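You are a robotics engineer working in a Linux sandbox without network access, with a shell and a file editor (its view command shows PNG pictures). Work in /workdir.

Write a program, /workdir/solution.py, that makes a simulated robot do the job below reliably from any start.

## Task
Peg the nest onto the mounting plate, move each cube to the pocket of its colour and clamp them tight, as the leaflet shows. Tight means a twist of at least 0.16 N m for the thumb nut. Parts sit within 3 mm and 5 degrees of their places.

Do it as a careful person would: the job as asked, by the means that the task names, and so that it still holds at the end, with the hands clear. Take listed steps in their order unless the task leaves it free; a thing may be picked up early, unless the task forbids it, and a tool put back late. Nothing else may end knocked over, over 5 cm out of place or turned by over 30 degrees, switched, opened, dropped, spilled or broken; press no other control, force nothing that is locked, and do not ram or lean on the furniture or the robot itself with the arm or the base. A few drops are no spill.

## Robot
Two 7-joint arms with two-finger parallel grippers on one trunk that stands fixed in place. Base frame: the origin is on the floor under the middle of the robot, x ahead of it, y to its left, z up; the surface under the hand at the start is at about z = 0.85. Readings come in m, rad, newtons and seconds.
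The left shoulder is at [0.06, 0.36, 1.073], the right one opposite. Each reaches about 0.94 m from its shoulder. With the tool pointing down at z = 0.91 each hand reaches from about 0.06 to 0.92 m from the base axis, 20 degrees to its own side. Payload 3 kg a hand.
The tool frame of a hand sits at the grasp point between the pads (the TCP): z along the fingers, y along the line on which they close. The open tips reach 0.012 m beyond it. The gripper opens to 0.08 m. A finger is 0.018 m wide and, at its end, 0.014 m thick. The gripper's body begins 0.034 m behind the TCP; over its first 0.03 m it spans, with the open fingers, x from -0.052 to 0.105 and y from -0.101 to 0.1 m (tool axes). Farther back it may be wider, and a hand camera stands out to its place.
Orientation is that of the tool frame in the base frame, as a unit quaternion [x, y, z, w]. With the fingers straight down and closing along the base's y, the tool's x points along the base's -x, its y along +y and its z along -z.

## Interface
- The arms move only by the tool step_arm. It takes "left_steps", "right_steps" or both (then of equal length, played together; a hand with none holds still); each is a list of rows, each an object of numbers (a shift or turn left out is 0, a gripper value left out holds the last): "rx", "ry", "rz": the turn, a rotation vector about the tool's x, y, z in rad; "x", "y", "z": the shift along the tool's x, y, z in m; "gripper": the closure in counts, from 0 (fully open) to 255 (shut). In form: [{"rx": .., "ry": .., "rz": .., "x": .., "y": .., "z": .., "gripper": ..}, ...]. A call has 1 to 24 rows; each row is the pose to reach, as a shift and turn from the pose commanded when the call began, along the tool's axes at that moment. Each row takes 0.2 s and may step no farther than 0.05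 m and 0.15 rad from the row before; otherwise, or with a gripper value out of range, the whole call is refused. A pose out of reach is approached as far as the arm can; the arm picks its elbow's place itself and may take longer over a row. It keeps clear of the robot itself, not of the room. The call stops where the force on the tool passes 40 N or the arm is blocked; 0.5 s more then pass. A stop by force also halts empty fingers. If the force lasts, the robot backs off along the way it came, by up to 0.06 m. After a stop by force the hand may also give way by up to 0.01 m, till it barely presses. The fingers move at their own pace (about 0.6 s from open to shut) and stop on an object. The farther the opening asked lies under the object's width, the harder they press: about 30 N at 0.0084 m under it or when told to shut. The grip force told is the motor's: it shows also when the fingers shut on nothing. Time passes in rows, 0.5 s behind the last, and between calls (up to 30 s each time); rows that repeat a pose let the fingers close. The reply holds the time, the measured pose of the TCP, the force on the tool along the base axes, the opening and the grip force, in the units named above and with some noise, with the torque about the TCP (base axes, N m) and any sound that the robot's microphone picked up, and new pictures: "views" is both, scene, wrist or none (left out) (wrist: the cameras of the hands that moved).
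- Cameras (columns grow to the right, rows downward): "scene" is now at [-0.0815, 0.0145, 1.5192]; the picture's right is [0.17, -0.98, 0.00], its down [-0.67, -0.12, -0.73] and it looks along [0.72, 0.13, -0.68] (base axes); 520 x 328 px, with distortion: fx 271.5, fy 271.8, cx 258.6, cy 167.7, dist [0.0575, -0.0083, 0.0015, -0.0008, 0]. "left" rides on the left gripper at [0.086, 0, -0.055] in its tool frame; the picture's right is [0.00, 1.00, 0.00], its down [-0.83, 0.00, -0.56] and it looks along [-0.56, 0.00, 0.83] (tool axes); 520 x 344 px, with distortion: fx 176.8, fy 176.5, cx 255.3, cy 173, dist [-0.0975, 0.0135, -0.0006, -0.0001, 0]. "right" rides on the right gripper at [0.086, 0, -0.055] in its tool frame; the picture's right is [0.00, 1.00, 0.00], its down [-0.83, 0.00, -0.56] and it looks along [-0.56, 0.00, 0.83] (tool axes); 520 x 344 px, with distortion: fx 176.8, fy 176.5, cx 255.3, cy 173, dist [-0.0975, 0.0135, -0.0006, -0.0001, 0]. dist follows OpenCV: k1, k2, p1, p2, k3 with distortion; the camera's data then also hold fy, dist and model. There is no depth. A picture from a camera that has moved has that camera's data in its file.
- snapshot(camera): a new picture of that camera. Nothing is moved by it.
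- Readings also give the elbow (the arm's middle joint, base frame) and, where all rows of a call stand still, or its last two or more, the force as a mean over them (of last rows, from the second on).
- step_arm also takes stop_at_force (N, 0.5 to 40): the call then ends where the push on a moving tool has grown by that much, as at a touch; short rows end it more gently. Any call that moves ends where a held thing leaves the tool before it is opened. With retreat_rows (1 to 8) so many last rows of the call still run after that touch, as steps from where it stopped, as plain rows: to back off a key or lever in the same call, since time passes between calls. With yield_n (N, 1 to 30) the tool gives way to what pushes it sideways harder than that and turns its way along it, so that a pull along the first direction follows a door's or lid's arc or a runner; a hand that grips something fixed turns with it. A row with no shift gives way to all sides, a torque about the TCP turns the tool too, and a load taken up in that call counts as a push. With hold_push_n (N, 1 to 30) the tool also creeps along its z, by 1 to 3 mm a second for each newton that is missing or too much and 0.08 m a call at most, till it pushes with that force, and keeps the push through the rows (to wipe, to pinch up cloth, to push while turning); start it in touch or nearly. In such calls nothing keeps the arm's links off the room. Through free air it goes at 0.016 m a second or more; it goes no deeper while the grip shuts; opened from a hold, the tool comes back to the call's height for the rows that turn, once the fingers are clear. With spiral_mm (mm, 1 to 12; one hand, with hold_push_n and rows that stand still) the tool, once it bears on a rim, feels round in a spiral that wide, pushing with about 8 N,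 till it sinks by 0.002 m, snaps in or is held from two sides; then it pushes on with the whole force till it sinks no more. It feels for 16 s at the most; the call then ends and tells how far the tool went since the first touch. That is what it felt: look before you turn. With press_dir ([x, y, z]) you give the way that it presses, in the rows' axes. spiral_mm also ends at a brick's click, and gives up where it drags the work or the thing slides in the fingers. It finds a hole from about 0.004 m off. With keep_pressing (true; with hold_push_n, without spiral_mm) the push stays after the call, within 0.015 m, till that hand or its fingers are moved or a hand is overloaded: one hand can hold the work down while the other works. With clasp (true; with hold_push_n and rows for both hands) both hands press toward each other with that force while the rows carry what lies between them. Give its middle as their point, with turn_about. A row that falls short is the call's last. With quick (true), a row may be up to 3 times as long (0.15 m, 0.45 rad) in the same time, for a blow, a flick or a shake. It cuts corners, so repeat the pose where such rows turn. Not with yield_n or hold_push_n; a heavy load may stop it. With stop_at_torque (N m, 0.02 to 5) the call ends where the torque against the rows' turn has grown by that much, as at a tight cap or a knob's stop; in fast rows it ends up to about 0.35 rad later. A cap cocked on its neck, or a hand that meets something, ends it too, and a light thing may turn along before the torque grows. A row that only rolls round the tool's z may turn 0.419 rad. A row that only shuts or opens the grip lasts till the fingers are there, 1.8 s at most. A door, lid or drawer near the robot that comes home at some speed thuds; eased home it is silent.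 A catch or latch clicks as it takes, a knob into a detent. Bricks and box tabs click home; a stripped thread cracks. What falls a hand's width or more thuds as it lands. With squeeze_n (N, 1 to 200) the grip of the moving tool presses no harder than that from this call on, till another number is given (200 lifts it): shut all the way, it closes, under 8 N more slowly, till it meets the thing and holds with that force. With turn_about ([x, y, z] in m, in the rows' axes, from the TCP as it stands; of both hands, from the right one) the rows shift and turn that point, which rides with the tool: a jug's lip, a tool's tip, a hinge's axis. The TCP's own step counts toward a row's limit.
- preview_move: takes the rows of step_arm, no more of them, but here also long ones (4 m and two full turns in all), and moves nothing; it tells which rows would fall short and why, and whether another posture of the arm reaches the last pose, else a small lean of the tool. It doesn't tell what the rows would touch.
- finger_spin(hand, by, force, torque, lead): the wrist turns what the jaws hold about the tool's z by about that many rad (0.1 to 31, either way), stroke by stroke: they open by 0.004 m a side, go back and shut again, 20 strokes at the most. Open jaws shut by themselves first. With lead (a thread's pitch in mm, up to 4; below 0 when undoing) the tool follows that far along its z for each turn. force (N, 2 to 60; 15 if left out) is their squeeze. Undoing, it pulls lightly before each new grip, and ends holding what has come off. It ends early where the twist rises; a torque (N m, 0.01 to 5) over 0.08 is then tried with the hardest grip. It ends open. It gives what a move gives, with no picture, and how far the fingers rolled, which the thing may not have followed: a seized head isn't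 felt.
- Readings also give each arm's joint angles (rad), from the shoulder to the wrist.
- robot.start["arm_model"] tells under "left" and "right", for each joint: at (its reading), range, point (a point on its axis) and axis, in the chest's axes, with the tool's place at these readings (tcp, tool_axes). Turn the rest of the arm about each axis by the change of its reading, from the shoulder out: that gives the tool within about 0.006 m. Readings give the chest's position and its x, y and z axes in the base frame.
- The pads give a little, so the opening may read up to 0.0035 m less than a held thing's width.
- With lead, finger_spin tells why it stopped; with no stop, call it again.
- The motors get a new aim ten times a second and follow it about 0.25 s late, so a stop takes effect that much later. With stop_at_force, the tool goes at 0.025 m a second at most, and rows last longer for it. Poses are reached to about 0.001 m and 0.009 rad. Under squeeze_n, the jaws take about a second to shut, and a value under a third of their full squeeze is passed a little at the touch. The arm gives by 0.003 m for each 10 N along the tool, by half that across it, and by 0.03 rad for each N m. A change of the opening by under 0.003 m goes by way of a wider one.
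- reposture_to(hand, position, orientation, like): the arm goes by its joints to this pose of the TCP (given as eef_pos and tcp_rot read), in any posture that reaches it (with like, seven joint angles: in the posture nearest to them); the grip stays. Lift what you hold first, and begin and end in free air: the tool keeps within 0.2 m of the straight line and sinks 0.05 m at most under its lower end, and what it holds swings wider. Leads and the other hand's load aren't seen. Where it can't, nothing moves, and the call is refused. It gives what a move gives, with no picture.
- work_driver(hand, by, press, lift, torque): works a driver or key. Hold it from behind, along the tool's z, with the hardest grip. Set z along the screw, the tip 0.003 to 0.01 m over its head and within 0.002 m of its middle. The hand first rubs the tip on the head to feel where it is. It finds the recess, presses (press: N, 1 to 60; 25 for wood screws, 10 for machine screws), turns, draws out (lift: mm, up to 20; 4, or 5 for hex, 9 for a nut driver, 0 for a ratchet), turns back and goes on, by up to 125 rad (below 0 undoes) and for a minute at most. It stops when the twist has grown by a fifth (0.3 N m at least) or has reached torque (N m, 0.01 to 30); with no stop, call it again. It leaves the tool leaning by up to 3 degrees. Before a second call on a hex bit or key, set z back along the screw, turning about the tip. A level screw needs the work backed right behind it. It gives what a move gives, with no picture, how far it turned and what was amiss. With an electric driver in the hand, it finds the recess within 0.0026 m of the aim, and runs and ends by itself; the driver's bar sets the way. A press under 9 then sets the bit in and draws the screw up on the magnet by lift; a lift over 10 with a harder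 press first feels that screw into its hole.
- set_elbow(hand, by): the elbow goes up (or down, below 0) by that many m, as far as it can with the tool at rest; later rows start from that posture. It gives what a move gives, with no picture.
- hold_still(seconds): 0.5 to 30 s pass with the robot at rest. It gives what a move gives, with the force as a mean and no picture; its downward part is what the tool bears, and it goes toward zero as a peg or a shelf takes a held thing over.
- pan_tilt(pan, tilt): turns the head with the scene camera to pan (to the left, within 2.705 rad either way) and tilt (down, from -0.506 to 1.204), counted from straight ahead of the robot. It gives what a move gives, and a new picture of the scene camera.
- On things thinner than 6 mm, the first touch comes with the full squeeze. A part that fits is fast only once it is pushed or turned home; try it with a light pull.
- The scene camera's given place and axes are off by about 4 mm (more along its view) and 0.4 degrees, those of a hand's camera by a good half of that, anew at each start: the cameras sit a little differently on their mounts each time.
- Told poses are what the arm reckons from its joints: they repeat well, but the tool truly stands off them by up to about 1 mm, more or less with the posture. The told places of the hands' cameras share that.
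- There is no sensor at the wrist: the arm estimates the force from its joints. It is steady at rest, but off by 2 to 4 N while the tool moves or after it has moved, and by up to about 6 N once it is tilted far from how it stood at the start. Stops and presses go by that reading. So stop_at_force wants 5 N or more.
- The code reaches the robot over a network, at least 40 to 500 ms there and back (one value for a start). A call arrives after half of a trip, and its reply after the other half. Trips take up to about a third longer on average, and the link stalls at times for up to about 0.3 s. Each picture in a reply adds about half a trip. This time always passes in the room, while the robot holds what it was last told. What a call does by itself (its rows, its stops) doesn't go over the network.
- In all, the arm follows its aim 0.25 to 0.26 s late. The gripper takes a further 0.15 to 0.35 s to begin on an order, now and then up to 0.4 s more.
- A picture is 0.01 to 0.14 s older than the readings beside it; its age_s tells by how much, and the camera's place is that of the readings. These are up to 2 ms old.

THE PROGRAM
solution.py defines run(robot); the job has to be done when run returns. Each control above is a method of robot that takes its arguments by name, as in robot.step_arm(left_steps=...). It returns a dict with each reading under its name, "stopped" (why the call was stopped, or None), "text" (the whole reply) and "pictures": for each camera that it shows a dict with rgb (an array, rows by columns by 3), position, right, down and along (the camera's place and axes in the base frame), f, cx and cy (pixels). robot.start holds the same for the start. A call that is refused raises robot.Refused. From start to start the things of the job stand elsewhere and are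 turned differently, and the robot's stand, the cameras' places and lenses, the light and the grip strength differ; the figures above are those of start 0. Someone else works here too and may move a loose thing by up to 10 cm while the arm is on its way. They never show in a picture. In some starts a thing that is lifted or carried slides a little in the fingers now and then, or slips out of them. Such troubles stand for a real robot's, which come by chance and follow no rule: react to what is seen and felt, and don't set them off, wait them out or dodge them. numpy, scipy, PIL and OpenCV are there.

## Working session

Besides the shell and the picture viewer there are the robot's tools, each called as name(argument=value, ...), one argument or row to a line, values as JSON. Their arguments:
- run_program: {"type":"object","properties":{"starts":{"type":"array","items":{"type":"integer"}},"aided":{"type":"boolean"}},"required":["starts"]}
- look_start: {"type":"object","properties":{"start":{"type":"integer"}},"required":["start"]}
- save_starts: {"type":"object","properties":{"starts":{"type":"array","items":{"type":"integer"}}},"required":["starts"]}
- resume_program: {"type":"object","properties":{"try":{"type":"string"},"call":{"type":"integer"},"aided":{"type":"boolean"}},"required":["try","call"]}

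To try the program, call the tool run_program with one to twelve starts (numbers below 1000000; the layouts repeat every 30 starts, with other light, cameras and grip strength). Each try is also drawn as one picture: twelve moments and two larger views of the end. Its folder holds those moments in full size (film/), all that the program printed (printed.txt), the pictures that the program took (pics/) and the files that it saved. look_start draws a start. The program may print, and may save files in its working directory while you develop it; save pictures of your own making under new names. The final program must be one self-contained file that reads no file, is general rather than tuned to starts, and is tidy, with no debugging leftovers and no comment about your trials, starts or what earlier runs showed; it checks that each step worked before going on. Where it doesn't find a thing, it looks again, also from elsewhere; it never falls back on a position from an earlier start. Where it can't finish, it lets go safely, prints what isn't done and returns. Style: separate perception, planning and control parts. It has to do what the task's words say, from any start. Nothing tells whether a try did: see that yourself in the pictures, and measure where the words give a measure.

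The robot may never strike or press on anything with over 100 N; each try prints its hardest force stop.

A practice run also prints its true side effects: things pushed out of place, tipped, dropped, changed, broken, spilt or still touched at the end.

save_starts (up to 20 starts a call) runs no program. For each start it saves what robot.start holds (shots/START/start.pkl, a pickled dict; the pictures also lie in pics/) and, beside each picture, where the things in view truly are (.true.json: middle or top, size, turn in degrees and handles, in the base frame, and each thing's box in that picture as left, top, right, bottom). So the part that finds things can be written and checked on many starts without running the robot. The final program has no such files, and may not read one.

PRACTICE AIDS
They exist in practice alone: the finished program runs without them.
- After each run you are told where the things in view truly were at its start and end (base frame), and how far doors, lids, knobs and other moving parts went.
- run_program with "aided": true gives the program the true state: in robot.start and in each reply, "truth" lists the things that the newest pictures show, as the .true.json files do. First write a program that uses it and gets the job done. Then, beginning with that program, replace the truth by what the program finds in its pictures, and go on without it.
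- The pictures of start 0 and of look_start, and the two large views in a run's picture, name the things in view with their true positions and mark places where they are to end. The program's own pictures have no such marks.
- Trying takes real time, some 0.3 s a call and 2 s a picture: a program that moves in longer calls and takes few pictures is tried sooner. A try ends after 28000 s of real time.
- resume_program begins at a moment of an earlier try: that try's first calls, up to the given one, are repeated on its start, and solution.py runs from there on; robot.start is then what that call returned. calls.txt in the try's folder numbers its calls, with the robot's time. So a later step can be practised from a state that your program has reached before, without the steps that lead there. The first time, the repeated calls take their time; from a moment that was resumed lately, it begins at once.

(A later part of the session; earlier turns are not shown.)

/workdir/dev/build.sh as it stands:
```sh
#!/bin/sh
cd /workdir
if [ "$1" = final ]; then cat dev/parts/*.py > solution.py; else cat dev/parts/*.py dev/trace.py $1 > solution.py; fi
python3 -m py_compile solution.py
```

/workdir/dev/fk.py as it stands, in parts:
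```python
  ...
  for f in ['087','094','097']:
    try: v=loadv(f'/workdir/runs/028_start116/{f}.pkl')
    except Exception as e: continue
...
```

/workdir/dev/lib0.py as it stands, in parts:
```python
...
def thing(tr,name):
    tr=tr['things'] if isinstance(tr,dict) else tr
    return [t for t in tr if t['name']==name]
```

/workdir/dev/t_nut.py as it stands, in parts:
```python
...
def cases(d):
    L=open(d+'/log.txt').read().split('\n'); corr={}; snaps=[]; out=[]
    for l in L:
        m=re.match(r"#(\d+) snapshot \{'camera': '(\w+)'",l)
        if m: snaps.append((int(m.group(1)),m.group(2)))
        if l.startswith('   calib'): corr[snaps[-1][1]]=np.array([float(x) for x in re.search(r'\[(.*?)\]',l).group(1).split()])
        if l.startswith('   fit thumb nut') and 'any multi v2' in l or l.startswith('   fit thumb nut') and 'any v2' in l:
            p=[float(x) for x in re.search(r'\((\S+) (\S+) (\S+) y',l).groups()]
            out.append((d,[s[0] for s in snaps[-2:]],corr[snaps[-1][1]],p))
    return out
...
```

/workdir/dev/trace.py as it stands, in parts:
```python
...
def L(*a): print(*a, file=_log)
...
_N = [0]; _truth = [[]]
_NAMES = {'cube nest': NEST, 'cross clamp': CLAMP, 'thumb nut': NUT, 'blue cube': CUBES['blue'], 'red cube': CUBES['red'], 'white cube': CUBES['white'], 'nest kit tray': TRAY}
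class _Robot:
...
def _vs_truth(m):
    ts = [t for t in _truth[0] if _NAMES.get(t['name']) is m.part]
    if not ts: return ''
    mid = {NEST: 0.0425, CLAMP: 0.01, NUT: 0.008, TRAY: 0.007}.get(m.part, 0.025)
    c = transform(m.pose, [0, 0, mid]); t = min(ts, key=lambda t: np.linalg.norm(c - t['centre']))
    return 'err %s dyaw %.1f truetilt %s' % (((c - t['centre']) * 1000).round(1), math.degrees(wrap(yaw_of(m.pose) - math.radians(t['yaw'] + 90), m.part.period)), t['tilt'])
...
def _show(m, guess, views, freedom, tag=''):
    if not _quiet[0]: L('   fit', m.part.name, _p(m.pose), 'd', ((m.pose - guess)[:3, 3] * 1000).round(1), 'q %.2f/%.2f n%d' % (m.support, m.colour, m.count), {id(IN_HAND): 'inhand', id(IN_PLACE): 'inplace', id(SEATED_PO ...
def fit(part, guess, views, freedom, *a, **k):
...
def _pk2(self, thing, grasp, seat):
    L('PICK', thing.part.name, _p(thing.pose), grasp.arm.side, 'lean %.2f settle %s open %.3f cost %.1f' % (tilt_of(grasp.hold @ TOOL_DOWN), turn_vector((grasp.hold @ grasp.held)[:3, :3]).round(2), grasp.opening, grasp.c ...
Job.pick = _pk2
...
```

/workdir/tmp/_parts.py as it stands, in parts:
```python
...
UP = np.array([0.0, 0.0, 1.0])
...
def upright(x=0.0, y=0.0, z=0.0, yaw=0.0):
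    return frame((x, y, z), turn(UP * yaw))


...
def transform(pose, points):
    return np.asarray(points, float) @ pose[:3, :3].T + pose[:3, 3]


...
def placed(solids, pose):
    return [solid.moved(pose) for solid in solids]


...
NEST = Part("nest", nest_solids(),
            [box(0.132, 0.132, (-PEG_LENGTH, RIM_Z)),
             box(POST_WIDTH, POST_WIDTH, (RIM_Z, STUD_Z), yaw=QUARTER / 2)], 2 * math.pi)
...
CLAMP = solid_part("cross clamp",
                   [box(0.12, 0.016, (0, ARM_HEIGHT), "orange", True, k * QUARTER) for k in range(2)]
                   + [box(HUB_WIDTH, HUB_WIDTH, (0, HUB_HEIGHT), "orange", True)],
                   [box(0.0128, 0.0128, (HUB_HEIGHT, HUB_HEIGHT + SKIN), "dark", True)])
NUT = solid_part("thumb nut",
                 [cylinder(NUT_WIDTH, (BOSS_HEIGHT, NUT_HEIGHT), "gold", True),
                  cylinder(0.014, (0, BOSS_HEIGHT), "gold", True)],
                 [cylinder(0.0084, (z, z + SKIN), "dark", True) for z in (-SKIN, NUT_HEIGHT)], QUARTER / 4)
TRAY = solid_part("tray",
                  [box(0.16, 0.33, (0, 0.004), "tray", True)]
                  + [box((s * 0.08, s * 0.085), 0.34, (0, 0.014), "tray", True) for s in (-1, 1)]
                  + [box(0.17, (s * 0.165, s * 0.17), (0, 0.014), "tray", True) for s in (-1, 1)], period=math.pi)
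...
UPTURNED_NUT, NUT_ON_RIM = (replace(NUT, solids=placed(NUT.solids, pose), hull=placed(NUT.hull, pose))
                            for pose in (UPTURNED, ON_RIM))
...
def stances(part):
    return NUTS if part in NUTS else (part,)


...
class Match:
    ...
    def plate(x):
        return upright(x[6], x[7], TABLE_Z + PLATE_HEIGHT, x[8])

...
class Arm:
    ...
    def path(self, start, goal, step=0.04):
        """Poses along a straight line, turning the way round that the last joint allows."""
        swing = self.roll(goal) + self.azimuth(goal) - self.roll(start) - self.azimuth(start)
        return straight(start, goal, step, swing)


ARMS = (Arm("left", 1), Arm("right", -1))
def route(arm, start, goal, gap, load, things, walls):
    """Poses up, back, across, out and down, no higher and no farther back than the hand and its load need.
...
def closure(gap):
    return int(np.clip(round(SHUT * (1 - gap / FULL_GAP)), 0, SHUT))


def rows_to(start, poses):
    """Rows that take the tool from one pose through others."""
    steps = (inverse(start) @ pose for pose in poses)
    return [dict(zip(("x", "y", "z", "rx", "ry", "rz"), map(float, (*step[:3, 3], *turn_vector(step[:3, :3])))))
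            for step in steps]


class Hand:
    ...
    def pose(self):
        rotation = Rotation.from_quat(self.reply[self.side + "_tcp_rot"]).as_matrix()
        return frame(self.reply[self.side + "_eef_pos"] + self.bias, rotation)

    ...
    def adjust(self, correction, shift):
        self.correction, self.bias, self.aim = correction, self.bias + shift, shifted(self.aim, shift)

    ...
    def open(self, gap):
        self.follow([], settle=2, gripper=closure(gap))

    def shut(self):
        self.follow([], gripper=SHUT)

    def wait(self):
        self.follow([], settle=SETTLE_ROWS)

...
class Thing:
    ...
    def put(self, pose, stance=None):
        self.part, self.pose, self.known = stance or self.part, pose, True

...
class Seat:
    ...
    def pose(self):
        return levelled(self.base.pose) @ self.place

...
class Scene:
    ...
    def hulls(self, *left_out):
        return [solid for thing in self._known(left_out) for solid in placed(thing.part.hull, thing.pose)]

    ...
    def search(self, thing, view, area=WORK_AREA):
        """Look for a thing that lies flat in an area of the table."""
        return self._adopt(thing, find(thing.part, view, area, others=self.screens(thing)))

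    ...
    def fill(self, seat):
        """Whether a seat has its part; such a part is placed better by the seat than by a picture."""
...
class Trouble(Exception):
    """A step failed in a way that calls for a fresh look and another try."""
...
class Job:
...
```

```bash
cd /workdir && cat > dev/mkresume.py <<'E'
"""usage: mkresume.py RUN CALL : writes dev/x_res.py, which restores the job's state at that call."""
import sys,re,pickle,glob,math,os
import numpy as np
run,call=sys.argv[1],int(sys.argv[2])
prior=sys.argv[3] if len(sys.argv)>3 else run     # the run that holds the calibration
d='/workdir/runs/'+run
cal=[];n=0;seated=[]
for l in open('/workdir/runs/'+prior+'/log.txt'):
    m=re.match(r"#(\d+) ",l)
    if m: n=int(m.group(1))
    if l.startswith('   calib'):
        cal.append(([float(x) for x in re.search(r'\[(.*?)\]',l).group(1).split()],[float(x) for x in re.search(r'\((\S+) (\S+) (\S+) y(\S+)',l).groups()]))
truth={}
for f in sorted(glob.glob('/workdir/runs/'+prior+'/[0-9]*.pkl')):
    if prior==run and int(os.path.basename(f)[:3])>call: break
    ts=pickle.load(open(f,'rb'))['truth']
    for name in {t['name'] for t in ts}:
        same=[t for t in ts if t['name']==name and 'yaw' in t]
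        if name=='blue cube' and len(same)<2: continue
        if same: truth[name]=[(t['centre'],t['yaw']) for t in same]
open('/workdir/dev/x_res.py','w').write(f'''
_CAL={cal!r}
_TR={truth!r}
_init=Job.__init__
def _init2(self,robot):
    _init(self,robot); s=self.scene
    s.plate.put(upright(*_CAL[0][1][:3],math.radians(_CAL[0][1][3])))
    for arm,(c,p) in zip(reversed(ARMS),_CAL):
        self.hands[arm].adjust(np.array(c),s.plate.pose[:3,3]-p[:3])
    for t in [s.tray]+s.parts:
        name=[k for k,v in _NAMES.items() if v is t.part][0]
        if _TR.get(name):
            c,yaw=_TR[name].pop()
            mid={{NEST:0.0425,CLAMP:0.01,NUT:0.008,TRAY:0.007}}.get(t.part,0.025)
            t.put(upright(c[0],c[1],c[2]-mid,math.radians(yaw+90)))
    for seat in s.seats:
        if not s.fill(seat): break
    L('RESUME',[seat.thing is not None for seat in s.seats])
Job.__init__=_init2
Job.survey=lambda self: True
Job.calibrate=lambda self,arm: True
_fetch=Job.fetch
Job.fetch=lambda self,seat: seat.thing is not None or _fetch(self,seat)
''')
E
cat > dev/x_drop.py <<'E'

# ---- injected drops ----
import random as _rnd
_DROPS = dict(DROPS_HERE)
_go = Job.go
def _go2(self, hand, goal, gap=None):
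    load = self.load
    name = load.thing.part.name.split()[-1] if load and load.hand is hand else None
    if not hasattr(self, '_rnd'): self._rnd = _rnd.Random(int(abs(self.robot.start['left_eef_pos'][0] + self.robot.start['right_eef_pos'][1]) * 1e5) + SEED_HERE)
    if _DROPS.get(name, 0) > 0 and load.thing.part is not UPTURNED_NUT and not getattr(load, '_went', False):
        poses = route(hand.arm, hand.aim, goal, hand.gap, placed(load.thing.part.hull, load.held), self.scene.hulls(), self.scene.backdrop)
        if poses:
            _DROPS[name] -= 1
            poses = poses[:24]; k = self._rnd.randrange(2, max(3, min(len(poses) - 1, 12)))
            poses = poses[:k + 4]; k = min(k, len(poses) - 1)
            rows = rows_to(hand.aim, poses); rows[k]['gripper'] = closure(hand.gap + 0.008)
            hand.reply = self.robot.step_arm(**{hand.side + '_steps': rows}); hand.aim = hand.pose
            hand.wait(); hand.shut()
            L('DROP', name, 'row', k, poses[k][:3, 3])
            raise Trouble('injected drop of the ' + name)
    if load: load._went = True
    return _go(self, hand, goal, gap)
Job.go = _go2
E
python3 - <<'E'
s=open('/workdir/dev/trace.py').read()
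s=s.replace("ts = [t for t in _truth[0] if _NAMES.get(t['name']) is m.part]","ts = [t for t in _truth[0] if _NAMES.get(t['name']) in stances(m.part)]")
s=s.replace("{NEST: 0.0425, CLAMP: 0.01, NUT: 0.008, TRAY: 0.007}.get(m.part, 0.025)\n    c = transform(m.pose, [0, 0, mid])","{NEST: 0.0425, CLAMP: 0.01, NUT: 0.008, UPTURNED_NUT: 0.008, TRAY: 0.007}.get(m.part, 0.025)\n    c = transform(m.pose, [0, 0, mid] if m.part is not NUT_ON_RIM else [-0.0026, 0, 0.0135])")
s=s.replace("L('   fit', m.part.name,","L('   fit', m.part.name + {UPTURNED_NUT: '/UP', NUT_ON_RIM: '/RIM'}.get(m.part, ''),")
s=s.replace("L('PICK', thing.part.name,","L('PICK', thing.part.name + {UPTURNED_NUT: '/UP', NUT_ON_RIM: '/RIM'}.get(thing.part, ''),")
open('/workdir/dev/trace.py','w').write(s)
E
python3 dev/mkresume.py 028_start118 141 && sh dev/build.sh dev/x_res.py && head -c 900 dev/x_res.py
```

```text
_CAL=[([-0.0018, -0.0016, 0.0036, -0.004, 0.0005, 0.0015], [0.6155, -0.1509, 0.865, 0.1]), ([0.0004, 0.0008, 0.0005, -0.0012, 0.0031, 0.0011], [0.6146, -0.1524, 0.865, 0.0])]
_TR={'cube nest': [([0.615, -0.151, 0.907], -90.0)], 'white cube': [([0.58, -0.185, 0.896], -90.0)], 'blue cube': [([0.581, -0.115, 0.896], -90.0), ([0.651, -0.115, 0.896], 90.0)], 'cross clamp': [([0.615, -0.15, 0.931], -44.0)], 'red cube': [([0.651, -0.185, 0.896], 0.0)], 'thumb nut': [([0.477, 0.297, 0.858], -106.0)], 'nest kit tray': [([0.66, 0.16, 0.857], -90.0)], 'cube fixture leaflet': [([0.92, -0.06, 0.983], -90.0)], 'screw feeder': [([1.07, 0.229, 0.924], 90.0)], 'feeder plug': [([1.102, 0.34, 0.879], 90.0)]}
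_init=Job.__init__
def _init2(self,robot):
    _init(self,robot); s=self.scene
    s.plate.put(upright(*_CAL[0][1][:3],math.radians(_CAL[0][1][3])))
    for arm,(c,p) in zip(reversed(ARMS),_CAL):
    
```

resume_program(
  try="028_start118",
  call=141,
  aided=true,
)

```text
start 118: the program ran to its end; ended at 686 s after 77 calls; force stops 0; side effects: none; picture: runs/029_start118/film.png
truly, at the start (base frame, m): cube nest middle [0.667, 0.031, 0.906], turned 164.0 degrees; blue cube middle [0.832, -0.39, 0.875], turned -93.0 degrees; white cube middle [0.758, -0.508, 0.875], turned 169.0 degrees; red cube middle [0.552, -0.588, 0.875], turned -85.0 degrees; blue cube middle [0.652, -0.291, 0.875], turned 83.0 degrees; cross clamp middle [0.675, 0.215, 0.864], turned -48.0 degrees; thumb nut middle [0.5, 0.214, 0.858], turned -161.0 degrees
truly, at the end (base frame, m): cube nest middle [0.615, -0.151, 0.907], turned -90.0 degrees; blue cube middle [0.581, -0.115, 0.896], turned -90.0 degrees; white cube middle [0.58, -0.185, 0.896], turned -90.0 degrees; red cube middle [0.65, -0.186, 0.896], turned -1.0 degrees; blue cube middle [0.651, -0.116, 0.896], turned 89.0 degrees; cross clamp middle [0.615, -0.151, 0.931], turned -45.0 degrees; thumb nut middle [0.615, -0.151, 0.949], turned -180.0 degrees
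truly, parts that move: feeder power switch turns from -12 (shut) to 12 (open) degrees: -12 at the start, -12 to -12 on the way, -12 at the end; hopper lid turns from 0 (shut) to 110 (open) degrees: -0 at the start, -0 to -0 on the way, -0 at the end
The nut bears a twist of 0.52 N m and stands 0.5 mm over the clamp.
The fixture is built and clamped tight.
```

```bash
cd /workdir; python3 dev/lg.py 029_start118 1 42 | cut -c1-210; grep -A3 -E '^#(1[0-9]|2[0-9]) ' runs/029_start118/log.txt | grep off | tr '\n' ' ' | sed 's/  */ /g'
```

```text
#1 step L 6r g77 t365.3 [0.4497 0.2993 0.9605] F [-1.7 -0.6 0.9] Tz 0.04 gap 0.0559 0.0
#2 snap L
   fit thumb nut (0.4750 0.2974 0.8472 y-16.0 t5.5) d [-2. 0.4 -2.8] q 0.68/1.00 n104 v1 err [-1.2 0.6 -2.8] dyaw 0.0 tt 180
#3 step L 10r g77 t369.1 [0.476 0.2959 0.9376] F [-1.4 -0.8 0.8] Tz -0.04 gap 0.0559 0.0
#4 snap L
   fit thumb nut (0.4776 0.2970 0.8447 y-16.1 t3.5) d [ 2.6 -0.5 -2.5] q 0.83/0.91 n125 v1 err [ 0.8 0.4 -5.3] dyaw -0.1 tt 180
   fit thumb nut (0.4782 0.2968 0.8442 y-16.2 t3.3) d [ 0.6 -0.2 -0.5] q 0.81/0.94 n227 any multi v2 err [ 1. 0.2 -5.8] dyaw -0.2 tt 180
   fit thumb nut/UP (0.4783 0.2970 0.8491 y-16.2 t1.8) d [0.7 0. 4.3] q 0.84/1.00 n327 any multi v2 err [ 1.1 0.1 -1. ] dyaw -0.2 tt 180
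   fit thumb nut/RIM (0.4783 0.2983 0.8421 y136.3 t6.1) d [ 0.7 1.4 -2.6] q 0.59/0.97 n236 any multi v2 err [ 3.4 -1.9 -2.6] dyaw -5.2 tt 180
   fit thumb nut/UP (0.4783 0.2970 0.8491 y-16.2 t1.8) d [-0. -0. 0.] q 0.84/1.00 n179 inplace v1 err [ 1. 0.1 -0.9] dyaw -0.2 tt 180
PICK thumb nut/UP (0.4783 0.2970 0.8491 y-16.2 t0.0) left lean 0.00 settle [0. 0. 0.] open 0.056 cost 11.2 [0.     0.     0.0165]
#5 step L 4r g77 t373.2 [0.4774 0.2954 0.9375] F [-1.8 -0.6 0.8] Tz 0.01 gap 0.0559 0.0
#6 step L 5r t375.2 [0.4778 0.2957 0.9111] F [-2.1 1.7 0.0] Tz -0.09 gap 0.0559 0.0
#7 step L 13r feel t378.7 [0.4771 0.2955 0.8659] F [-2.4 0.7 0.7] Tz -0.14 gap 0.0559 0.1
#8 step L 1r g255 t380.8 [0.477 0.2955 0.8659] F [-2.0 0.6 0.4] Tz -0.06 gap 0.0268 33.9
#9 step L 14r t384.6 [0.5384 0.2389 1.1497] F [-1.0 0.2 -1.1] Tz -0.12 gap 0.0268 33.9
#10 step R 15r g77 t388.6 [ 0.5403 -0.2404 1.1503] F [0.5 -0.8 1.3] Tz -0.08 gap 0.0555 0.1
#11 step R 15r t392.6 [ 0.54 -0.0999 1.1395] F [-2.1 -2.2 -0.5] Tz -0.72 gap 0.0555 0.1
#12 step L 15r t396.6 [ 0.5392 -0.0018 1.1389] F [-0.3 -0.7 -0.4] Tz -0.03 gap 0.0268 33.7
#13 snap L
   fit thumb nut/UP (0.5386 -0.0151 1.1382 y47.9 t89.9) d [-1.7 2. -0.3] q 0.76/1.00 n215 inhand multi v1 err [ 0.1 1.9 -0.8] dyaw 2.9 tt 90
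#14 step R 5r t399.3 [ 0.5379 -0.0553 1.1384] F [-1.8 -2.3 0.1] Tz -0.76 gap 0.0555 0.1
#15 step R 13r feel t402.9 [ 0.5384 -0.0154 1.1384] F [-2.3 -2.0 -0.8] Tz -0.8 gap 0.0555 0.0
#16 step R 1r g255 t404.9 [ 0.5383 -0.0154 1.1384] F [-1.9 -1.7 -0.5] Tz -0.76 gap 0.027 34.2
#17 step L 3r g77 t406.9 [ 0.5393 -0.0018 1.139 ] F [-0.1 -0.8 1.0] Tz -0.1 gap 0.0559 0.1
#18 step L 3r g77 t408.4 [ 0.5393 -0.0018 1.139 ] F [-0.1 -0.8 0.8] Tz -0.14 gap 0.0559 0.1
#19 step L 10r t411.4 [0.5384 0.0987 1.1401] F [0.3 -0.8 2.1] Tz -0.21 gap 0.0559 0.0
#20 step L 15r t415.4 [0.5388 0.2379 1.1499] F [-0.8 -0.5 0.8] Tz -0.04 gap 0.0559 0.1
#21 step R 9r t418.1 [ 0.5405 -0.1 1.1398] F [-2.2 -3.0 -0.9] Tz -0.75 gap 0.027 33.8
#22 step R 15r t422.0 [ 0.5405 -0.24 1.1502] F [0.4 0.9 0.4] Tz 0.0 gap 0.027 33.9
#23 step L 12r t425.5 [0.4496 0.4792 1.1507] F [-2.0 0.3 -0.5] Tz -0.18 gap 0.0559 0.1
#24 step R 20r t430.5 [ 0.6156 -0.151 1.0136] F [-0.4 0.3 0.5] Tz 0.02 gap 0.027 34.1
#25 snap R
   fit thumb nut (0.6159 -0.1506 0.9973 y44.6 t1.9) d [ 0.4 0.3 -0.3] q 0.90/1.00 n147 inhand multi v1 err [ 1.8 1.2 -1.7] dyaw -0.4 tt 1
   fit cross clamp (0.6158 -0.1510 0.9210 y45.4 t0.0) d [ 0.3 -0.1 0. ] q 0.63/0.98 n308 inplace v1 err [ 0.8 -1. 0. ] dyaw -0.6 tt 0
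#26 step R 6r t433.5 [ 0.6156 -0.1508 0.979 ] F [0.4 1.2 0.7] Tz 0.03 gap 0.027 34.1
#27 step R 11r feel t436.3 [ 0.6154 -0.1514 0.9719] F [0.0 -0.6 0.2] Tz 0.02 gap 0.027 33.8 stopped in row 9 (right hand): TOUCH; the commanded pose now lies on the row's line as far along 
#28 step R 5r spiral t440.6 [ 0.6168 -0.1503 0.9633] F [-0.1 0.0 1.8] Tz -0.02 gap 0.027 34.0 the right tool went since the first touch: [0.0013 0.0011 -0.0085] | stopped in row 5 (right han
LETGO thumb nut (0.6168 -0.1503 0.9470 y45.3 t0.2) vs seat [ 1.   0.6 -3.1]
#29 step R 3r g150 t442.6 [ 0.6168 -0.1503 0.9633] F [0.2 0.2 1.4] Tz 0.01 gap 0.0329 0.1
#30 step R 7r t444.9 [ 0.6165 -0.1503 1.0349] F [-0.4 0.8 0.9] Tz -0.03 gap 0.0329 0.0
#31 snap R
   fit thumb nut (0.6148 -0.1525 0.9500 y45.4 t0.4) d [-1. -1.5 -0.1] q 0.91/0.97 n133 seated v1 err [-0.3 -0.5 1. ] dyaw -0.6 tt 0
#32 step R 12r g77 t450.3 [ 0.6251 -0.1766 1.0607] F [0.2 -0.2 0.5] Tz -0.03 gap 0.0559 0.1
#33 snap R
#34 step R 12r g77 t454.3 [ 0.6146 -0.1526 1.0379] F [0.3 -0.2 1.9] Tz -0.01 gap 0.0559 0.0
#35 snap R
   fit thumb nut (0.6153 -0.1510 0.9480 y45.4 t3.3) d [ 0.6 1.4 -2. ] q 0.90/0.97 n234 any multi v2 err [ 0.4 0.5 -1. ] dyaw -0.6 tt 0
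   fit thumb nut (0.6153 -0.1509 0.9480 y45.4 t3.3) d [-0. 0.1 0. ] q 0.86/0.96 n128 inplace v1 err [ 0.4 0.6 -1. ] dyaw -0.6 tt 0
#36 step R 4r g77 t457.0 [ 0.6151 -0.1512 1.0361] F [0.6 -0.3 0.9] Tz -0.1 gap 0.0559 0.2
#37 step R 5r t458.9 [ 0.6152 -0.1508 1.0088] F [-0.1 0.1 1.3] Tz -0.07 gap 0.0559 0.0
#38 step R 12r feel t462.3 [ 0.6154 -0.1505 0.9645] F [0.5 0.7 0.6] Tz 0.08 gap 0.0559 0.1
#39 fing R t528.5 [ 0.6154 -0.1517 0.9624] F [0.9 0.4 1.0] Tz -0.03 gap 0.0424 0.0 fingers rolled: 17.628 | strokes: 7
#40 fing R t593.9 [ 0.6157 -0.1512 0.9597] F [0.0 0.2 -0.6] Tz 0.04 gap 0.0412 0.1 fingers rolled: 15.882 | strokes: 6
#41 fing R t632.6 [ 0.6149 -0.1524 0.9591] F [-0.3 -0.3 0.6] Tz -0.04 gap 0.0414 0.1 fingers rolled: 4.468 | strokes: 4 | stopped: the twist at the wrist rose to the torque asked f
#42 step R 8r t635.1 [ 0.6152 -0.1525 0.959 ] F [0.4 -0.3 0.5] Tz -0.08 gap 0.0414 0.0
 off [ 0.3 -0.4 0.3] [ 0.49 0.16 -0.16] off [ 0. 0.1 -0.5] [-0.29 -0.06 -0.06] off [ 0.1 -0.3 -1.1] [ 0.32 -0.16 -0.32] off [-0.7 0. 0.2] [ 0.11 -0.11 -0. ] off [-0.2 -0.1 0.2] [ 0.06 -0.06 0.06] off [-0.3 -0.1 0.2] [-0.17 -0.06 -0.06] off [0.1 0. 0.1] [0. 0. 0.] off [0.1 0. 0.1] [0. 0. 0.] off [-0.7 0.2 0.1] [-0. 0.32 0.16] off [-0.3 -0.6 -0.1] [-0.23 -0.11 0.23] off [ 0.5 0. -0.2] [-0.23 -0.11 0.11] off [0.5 0. 0.2] [0.08 0.08 0.32] off [0.5 0.7 0.7] [0.23 0.11 0.11] off [ 0.1 -0.1 -0.4] [ 0.42 0.18 -0.54] off [-0.1 0.1 -0.4] [-0.43 -0.11 0.48] off [0. 0. 0.] [0. 0. 0.] off [0. 0. 0.] [0. 0. 0.] 
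```

View /workdir/runs/029_start118/film.png

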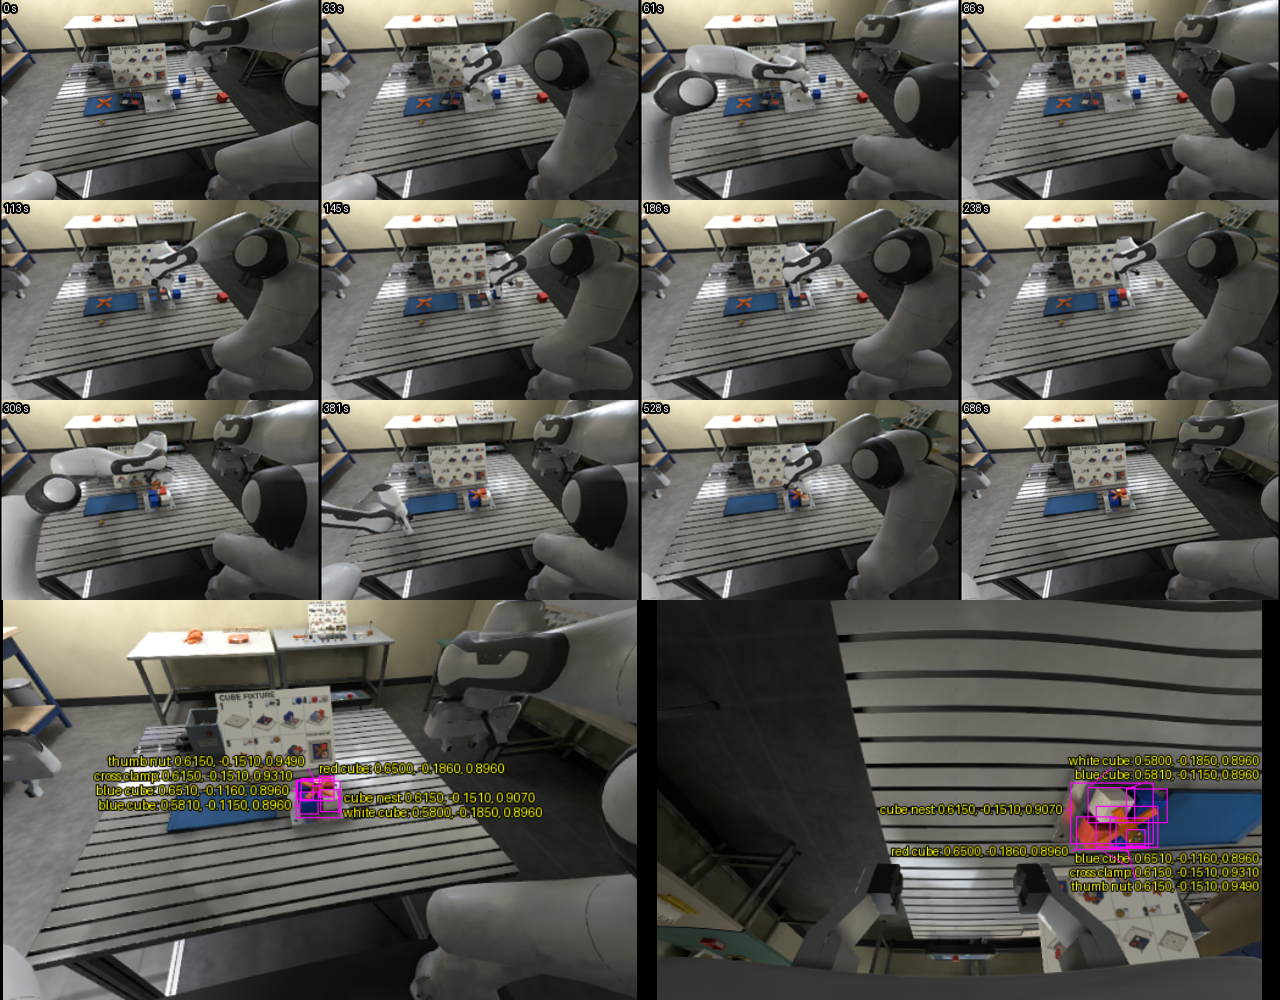

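```bash
cd /workdir && sed -e "s/DROPS_HERE/nest=1, cube=1, clamp=1, nut=3/" -e "s/SEED_HERE/1/" dev/x_drop.py > tmp/xd.py && sh dev/build.sh tmp/xd.py
```

```text
(no output)
```

run_program(
  starts=[120,122,128,129,131,133,138,141,145,149],
  aided=true,
)

```text
start 120: the program ran to its end; ended at 951 s after 315 calls; force stops 0; side effects: none; picture: runs/030_start120/film.png
truly, at the start (base frame, m): cube nest middle [0.546, 0.228, 0.903], turned 113.0 degrees; blue cube middle [0.814, -0.188, 0.875], turned 103.0 degrees; white cube middle [0.551, -0.079, 0.875], turned 18.0 degrees; red cube middle [0.894, -0.218, 0.875], turned 49.0 degrees; blue cube middle [0.777, -0.086, 0.875], turned 16.0 degrees; cross clamp middle [0.715, 0.46, 0.864], turned 19.0 degrees; thumb nut middle [0.606, 0.356, 0.858], turned -117.0 degrees; nest kit tray middle [0.71, 0.36, 0.857], turned -90.0 degrees
truly, at the end (base frame, m): cube nest middle [0.665, 0.048, 0.907], turned -90.0 degrees; blue cube middle [0.63, 0.083, 0.896], turned 180.0 degrees; white cube middle [0.63, 0.013, 0.896], turned 0.0 degrees; red cube middle [0.7, 0.013, 0.896], turned 90.0 degrees; blue cube middle [0.699, 0.083, 0.896], turned 0.0 degrees; cross clamp middle [0.665, 0.048, 0.931], turned 45.0 degrees; thumb nut middle [0.665, 0.048, 0.949], turned -131.0 degrees; nest kit tray middle [0.71, 0.361, 0.857], turned -90.0 degrees
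truly, parts that move: feeder power switch turns from -12 (shut) to 12 (open) degrees: -12 at the start, -12 to -12 on the way, -12 at the end; hopper lid turns from 0 (shut) to 110 (open) degrees: -0 at the start, -0 to -0 on the way, -0 at the end
The nut bears a twist of 0.32 N m and stands -0.0 mm over the clamp.
The fixture is built and clamped tight.

start 122: the program ran to its end; ended at 754 s after 290 calls; force stops 0; side effects: none; picture: runs/030_start122/film.png
truly, at the start (base frame, m): cube nest middle [0.776, 0.296, 0.906], turned 94.0 degrees; blue cube middle [0.689, -0.191, 0.875], turned -21.0 degrees; white cube middle [0.833, -0.276, 0.875], turned 26.0 degrees; red cube middle [0.924, -0.267, 0.875], turned 120.0 degrees; blue cube middle [0.572, -0.221, 0.875], turned -130.0 degrees; cross clamp middle [0.725, 0.465, 0.864], turned -48.0 degrees; thumb nut middle [0.584, 0.389, 0.858], turned 126.0 degrees; nest kit tray middle [0.71, 0.41, 0.857], turned -90.0 degrees
truly, at the end (base frame, m): cube nest middle [0.665, 0.098, 0.907], turned -90.0 degrees; blue cube middle [0.629, 0.133, 0.896], turned -1.0 degrees; white cube middle [0.63, 0.064, 0.896], turned 90.0 degrees; red cube middle [0.699, 0.063, 0.896], turned 179.0 degrees; blue cube middle [0.7, 0.133, 0.896], turned -91.0 degrees; cross clamp middle [0.664, 0.098, 0.931], turned -46.0 degrees; thumb nut middle [0.665, 0.098, 0.949], turned 102.0 degrees; nest kit tray middle [0.71, 0.411, 0.857], turned -90.0 degrees
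truly, parts that move: hopper lid turns from 0 (shut) to 110 (open) degrees: -0 at the start, -0 to -0 on the way, -0 at the end
The nut bears a twist of 0.46 N m and stands -0.1 mm over the clamp.
The fixture is built and clamped tight.

start 128: the program ran to its end; ended at 836 s after 302 calls; force stops 0; side effects: none; picture: runs/030_start128/film.png
truly, at the start (base frame, m): cube nest middle [0.567, 0.13, 0.905], turned 162.0 degrees; blue cube middle [0.759, -0.269, 0.875], turned 129.0 degrees; white cube middle [0.523, -0.466, 0.875], turned 126.0 degrees; red cube middle [0.555, -0.237, 0.875], turned 148.0 degrees; blue cube middle [0.77, -0.484, 0.875], turned -53.0 degrees; cross clamp middle [0.675, 0.315, 0.864], turned -48.0 degrees; thumb nut middle [0.515, 0.258, 0.858], turned -74.0 degrees; nest kit tray middle [0.66, 0.26, 0.857], turned -90.0 degrees; cube fixture leaflet middle [0.92, 0.04, 0.983], turned -90.0 degrees; feeder power switch middle [0.971, 0.308, 0.964], turned to -12.0 degrees (shut -12.0, open 12.0)
truly, at the end (base frame, m): cube nest middle [0.615, -0.052, 0.907], turned -90.0 degrees; blue cube middle [0.58, -0.016, 0.896], turned -180.0 degrees; white cube middle [0.58, -0.086, 0.896], turned 180.0 degrees; red cube middle [0.649, -0.087, 0.896], turned 179.0 degrees; blue cube middle [0.649, -0.018, 0.896], turned -1.0 degrees; cross clamp middle [0.615, -0.052, 0.931], turned 135.0 degrees; thumb nut middle [0.615, -0.052, 0.949], turned 12.0 degrees; nest kit tray middle [0.66, 0.262, 0.857], turned -90.0 degrees
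truly, parts that move: feeder power switch turns from -12 (shut) to 12 (open) degrees: -12 at the start, -12 to -12 on the way, -12 at the end
The nut bears a twist of 0.59 N m and stands 0.2 mm over the clamp.
The fixture is built and clamped tight.

start 129: the program ran to its end; ended at 859 s after 267 calls; force stops 0; side effects: none; picture: runs/030_start129/film.png
truly, at the start (base frame, m): cube nest middle [0.725, 0.166, 0.906], turned 18.0 degrees; blue cube middle [0.641, -0.275, 0.875], turned 154.0 degrees; white cube middle [0.756, -0.352, 0.875], turned -132.0 degrees; red cube middle [0.789, -0.174, 0.875], turned 100.0 degrees; blue cube middle [0.547, -0.346, 0.875], turned -109.0 degrees; cross clamp middle [0.675, 0.365, 0.864], turned -48.0 degrees; thumb nut middle [0.541, 0.223, 0.858], turned -58.0 degrees; nest kit tray middle [0.66, 0.31, 0.857], turned -90.0 degrees; cube fixture leaflet middle [0.92, 0.09, 0.983], turned -90.0 degrees
truly, at the end (base frame, m): cube nest middle [0.615, -0.001, 0.907], turned -90.0 degrees; blue cube middle [0.58, 0.035, 0.896], turned 90.0 degrees; white cube middle [0.58, -0.036, 0.896], turned -90.0 degrees; red cube middle [0.65, -0.036, 0.896], turned -180.0 degrees; blue cube middle [0.651, 0.034, 0.896], turned -90.0 degrees; cross clamp middle [0.615, -0.001, 0.931], turned -44.0 degrees; thumb nut middle [0.614, 0.038, 0.929], turned -70.0 degrees; nest kit tray middle [0.66, 0.31, 0.857], turned -90.0 degrees
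truly, parts that move: feeder power switch turns from -12 (shut) to 12 (open) degrees: -12 at the start, -12 to -12 on the way, -12 at the end; hopper lid turns from 0 (shut) to 110 (open) degrees: -0 at the start, -0 to -0 on the way, -0 at the end
Giving up: too many tries
Not done: the thumb nut is not in place; the thumb nut is not tight.

start 131: the program ran to its end; ended at 1355 s after 455 calls; force stops 0; side effects: none; picture: runs/030_start131/film.png
truly, at the start (base frame, m): cube nest middle [0.71, 0.123, 0.905], turned -90.0 degrees; blue cube middle [0.927, -0.378, 0.875], turned 165.0 degrees; white cube middle [0.665, -0.346, 0.875], turned 30.0 degrees; red cube middle [0.806, -0.232, 0.875], turned 108.0 degrees; blue cube middle [0.629, -0.557, 0.875], turned -25.0 degrees; cross clamp middle [0.734, 0.288, 0.864], turned -42.0 degrees; thumb nut middle [0.559, 0.238, 0.858], turned 174.0 degrees
truly, at the end (base frame, m): cube nest middle [0.665, -0.101, 0.907], turned -90.0 degrees; blue cube middle [0.631, -0.065, 0.896], turned 179.0 degrees; white cube middle [0.629, -0.135, 0.896], turned 90.0 degrees; red cube middle [0.699, -0.136, 0.896], turned 179.0 degrees; blue cube middle [0.7, -0.066, 0.896], turned 0.0 degrees; cross clamp middle [0.665, -0.101, 0.931], turned -46.0 degrees; thumb nut middle [0.665, -0.101, 0.949], turned 154.0 degrees
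truly, parts that move: feeder power switch turns from -12 (shut) to 12 (open) degrees: -12 at the start, -12 to -12 on the way, -12 at the end; hopper lid turns from 0 (shut) to 110 (open) degrees: -0 at the start, -0 to -0 on the way, -0 at the end
The nut bears a twist of 0.56 N m and stands -0.2 mm over the clamp.
The fixture is built and clamped tight.

start 133: the program ran to its end; ended at 825 s after 264 calls; force stops 0; side effects: none; picture: runs/030_start133/film.png
truly, at the start (base frame, m): cube nest middle [0.715, 0.225, 0.906], turned -8.0 degrees; blue cube middle [0.776, 0.005, 0.875], turned 2.0 degrees; white cube middle [0.584, -0.132, 0.875], turned 155.0 degrees; red cube middle [0.764, -0.256, 0.875], turned -153.0 degrees; blue cube middle [0.672, -0.405, 0.875], turned -24.0 degrees; cross clamp middle [0.675, 0.415, 0.864], turned -48.0 degrees; thumb nut middle [0.606, 0.556, 0.858], turned -21.0 degrees; nest kit tray middle [0.66, 0.36, 0.857], turned -90.0 degrees
truly, at the end (base frame, m): cube nest middle [0.615, 0.049, 0.907], turned -90.0 degrees; blue cube middle [0.58, 0.085, 0.896], turned 0.0 degrees; white cube middle [0.581, 0.015, 0.896], turned -180.0 degrees; red cube middle [0.651, 0.015, 0.896], turned -90.0 degrees; blue cube middle [0.651, 0.085, 0.896], turned 0.0 degrees; cross clamp middle [0.615, 0.05, 0.931], turned -45.0 degrees; thumb nut middle [0.642, 0.134, 0.873], turned -29.0 degrees; nest kit tray middle [0.66, 0.36, 0.857], turned -90.0 degrees
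truly, parts that move: feeder power switch turns from -12 (shut) to 12 (open) degrees: -12 at the start, -12 to -12 on the way, -12 at the end; hopper lid turns from 0 (shut) to 110 (open) degrees: -0 at the start, -0 to -0 on the way, -0 at the end
Giving up: too many tries
Not done: the thumb nut is not in place; the thumb nut is not tight.

start 138: the program ran to its end; ended at 894 s after 292 calls; force stops 0; side effects: none; picture: runs/030_start138/film.png
truly, at the start (base frame, m): cube nest middle [0.599, 0.173, 0.906], turned -140.0 degrees; blue cube middle [0.746, -0.389, 0.875], turned -24.0 degrees; white cube middle [0.6, -0.387, 0.875], turned -125.0 degrees; red cube middle [0.521, -0.314, 0.875], turned 88.0 degrees; blue cube middle [0.724, -0.145, 0.875], turned -107.0 degrees; cross clamp middle [0.675, 0.365, 0.864], turned -48.0 degrees; thumb nut middle [0.527, 0.35, 0.858], turned -1.0 degrees; nest kit tray middle [0.66, 0.31, 0.857], turned -90.0 degrees; cube fixture leaflet middle [0.92, 0.09, 0.983], turned -90.0 degrees; feeder power switch middle [0.971, 0.358, 0.964], turned to -12.0 degrees (shut -12.0, open 12.0)
truly, at the end (base frame, m): cube nest middle [0.615, -0.002, 0.907], turned -90.0 degrees; blue cube middle [0.65, 0.033, 0.896], turned 0.0 degrees; white cube middle [0.579, -0.036, 0.896], turned -91.0 degrees; red cube middle [0.65, -0.037, 0.896], turned 90.0 degrees; blue cube middle [0.58, 0.033, 0.896], turned -1.0 degrees; cross clamp middle [0.615, -0.002, 0.931], turned -45.0 degrees; thumb nut middle [0.615, -0.002, 0.949], turned 97.0 degrees; nest kit tray middle [0.659, 0.31, 0.857], turned -90.0 degrees
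truly, parts that move: feeder power switch turns from -12 (shut) to 12 (open) degrees: -12 at the start, -12 to -12 on the way, -12 at the end
The nut bears a twist of 0.51 N m and stands 1.0 mm over the clamp.
The fixture is built and clamped tight.

start 141: the program ran to its end; ended at 748 s after 295 calls; force stops 0; side effects: none; picture: runs/030_start141/film.png
truly, at the start (base frame, m): cube nest middle [0.59, 0.16, 0.906], turned 10.0 degrees; blue cube middle [0.783, -0.214, 0.875], turned 94.0 degrees; white cube middle [0.657, -0.349, 0.875], turned -35.0 degrees; red cube middle [0.638, -0.461, 0.875], turned 118.0 degrees; blue cube middle [0.838, -0.289, 0.875], turned 67.0 degrees; cross clamp middle [0.675, 0.365, 0.864], turned -48.0 degrees; thumb nut middle [0.641, 0.523, 0.858], turned 65.0 degrees; nest kit tray middle [0.66, 0.31, 0.857], turned -90.0 degrees; cube fixture leaflet middle [0.92, 0.09, 0.983], turned -90.0 degrees; feeder power switch middle [0.971, 0.358, 0.964], turned to -12.0 degrees (shut -12.0, open 12.0)
truly, at the end (base frame, m): cube nest middle [0.615, -0.002, 0.907], turned -90.0 degrees; blue cube middle [0.651, 0.033, 0.896], turned 90.0 degrees; white cube middle [0.58, -0.036, 0.896], turned 0.0 degrees; red cube middle [0.65, -0.037, 0.896], turned 179.0 degrees; blue cube middle [0.58, 0.034, 0.896], turned 89.0 degrees; cross clamp middle [0.615, -0.001, 0.931], turned -45.0 degrees; thumb nut middle [0.615, -0.002, 0.949], turned 67.0 degrees; nest kit tray middle [0.66, 0.312, 0.857], turned -90.0 degrees
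truly, parts that move: feeder power switch turns from -12 (shut) to 12 (open) degrees: -12 at the start, -12 to -12 on the way, -12 at the end; hopper lid turns from 0 (shut) to 110 (open) degrees: -0 at the start, -0 to -0 on the way, -0 at the end
The nut bears a twist of 0.52 N m and stands 0.4 mm over the clamp.
The fixture is built and clamped tight.

start 145: the program ran to its end; ended at 978 s after 342 calls; force stops 0; side effects: none; picture: runs/030_start145/film.png
truly, at the start (base frame, m): cube nest middle [0.556, 0.119, 0.905], turned -43.0 degrees; blue cube middle [0.746, -0.165, 0.875], turned -168.0 degrees; white cube middle [0.891, -0.452, 0.875], turned -170.0 degrees; red cube middle [0.674, -0.399, 0.875], turned -174.0 degrees; blue cube middle [0.784, -0.341, 0.875], turned 97.0 degrees; cross clamp middle [0.703, 0.324, 0.864], turned 117.0 degrees; thumb nut middle [0.741, 0.435, 0.862], turned 160.0 degrees; nest kit tray middle [0.71, 0.31, 0.857], turned -90.0 degrees
truly, at the end (base frame, m): cube nest middle [0.665, -0.002, 0.907], turned -90.0 degrees; blue cube middle [0.629, 0.034, 0.896], turned 179.0 degrees; white cube middle [0.629, -0.036, 0.896], turned -90.0 degrees; red cube middle [0.699, -0.036, 0.896], turned -91.0 degrees; blue cube middle [0.7, 0.034, 0.896], turned 180.0 degrees; cross clamp middle [0.665, -0.002, 0.931], turned 139.0 degrees; thumb nut middle [0.665, -0.002, 0.949], turned -171.0 degrees; nest kit tray middle [0.71, 0.311, 0.857], turned -90.0 degrees
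truly, parts that move: feeder power switch turns from -12 (shut) to 12 (open) degrees: -12 at the start, -12 to -12 on the way, -12 at the end; hopper lid turns from 0 (shut) to 110 (open) degrees: -0 at the start, -0 to -0 on the way, -0 at the end
The nut bears a twist of 0.51 N m and stands -0.3 mm over the clamp.
The fixture is built and clamped tight.

start 149: the program ran to its end; ended at 1376 s after 523 calls; force stops 0; side effects: none; picture: runs/030_start149/film.png
truly, at the start (base frame, m): cube nest middle [0.774, 0.183, 0.906], turned 79.0 degrees; blue cube middle [0.759, -0.351, 0.875], turned 58.0 degrees; white cube middle [0.796, -0.227, 0.875], turned 84.0 degrees; red cube middle [0.904, -0.439, 0.875], turned 74.0 degrees; blue cube middle [0.579, -0.182, 0.875], turned 36.0 degrees; cross clamp middle [0.725, 0.365, 0.864], turned -48.0 degrees; thumb nut middle [0.562, 0.174, 0.858], turned -40.0 degrees; nest kit tray middle [0.71, 0.31, 0.857], turned -90.0 degrees
truly, at the end (base frame, m): cube nest middle [0.665, -0.001, 0.907], turned -90.0 degrees; blue cube middle [0.629, 0.034, 0.896], turned 180.0 degrees; white cube middle [0.63, -0.035, 0.896], turned 90.0 degrees; red cube middle [0.7, -0.036, 0.896], turned 90.0 degrees; blue cube middle [0.7, 0.034, 0.896], turned 90.0 degrees; cross clamp middle [0.665, -0.001, 0.931], turned -45.0 degrees; thumb nut middle [0.663, 0.043, 0.892], turned -89.0 degrees; nest kit tray middle [0.71, 0.31, 0.857], turned -90.0 degrees
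truly, parts that move: feeder power switch turns from -12 (shut) to 12 (open) degrees: -12 at the start, -12 to -12 on the way, -12 at the end; hopper lid turns from 0 (shut) to 110 (open) degrees: -0 at the start, -0 to -0 on the way, -0 at the end
Giving up: too many tries
Not done: the thumb nut is not in place; the thumb nut is not tight.
```

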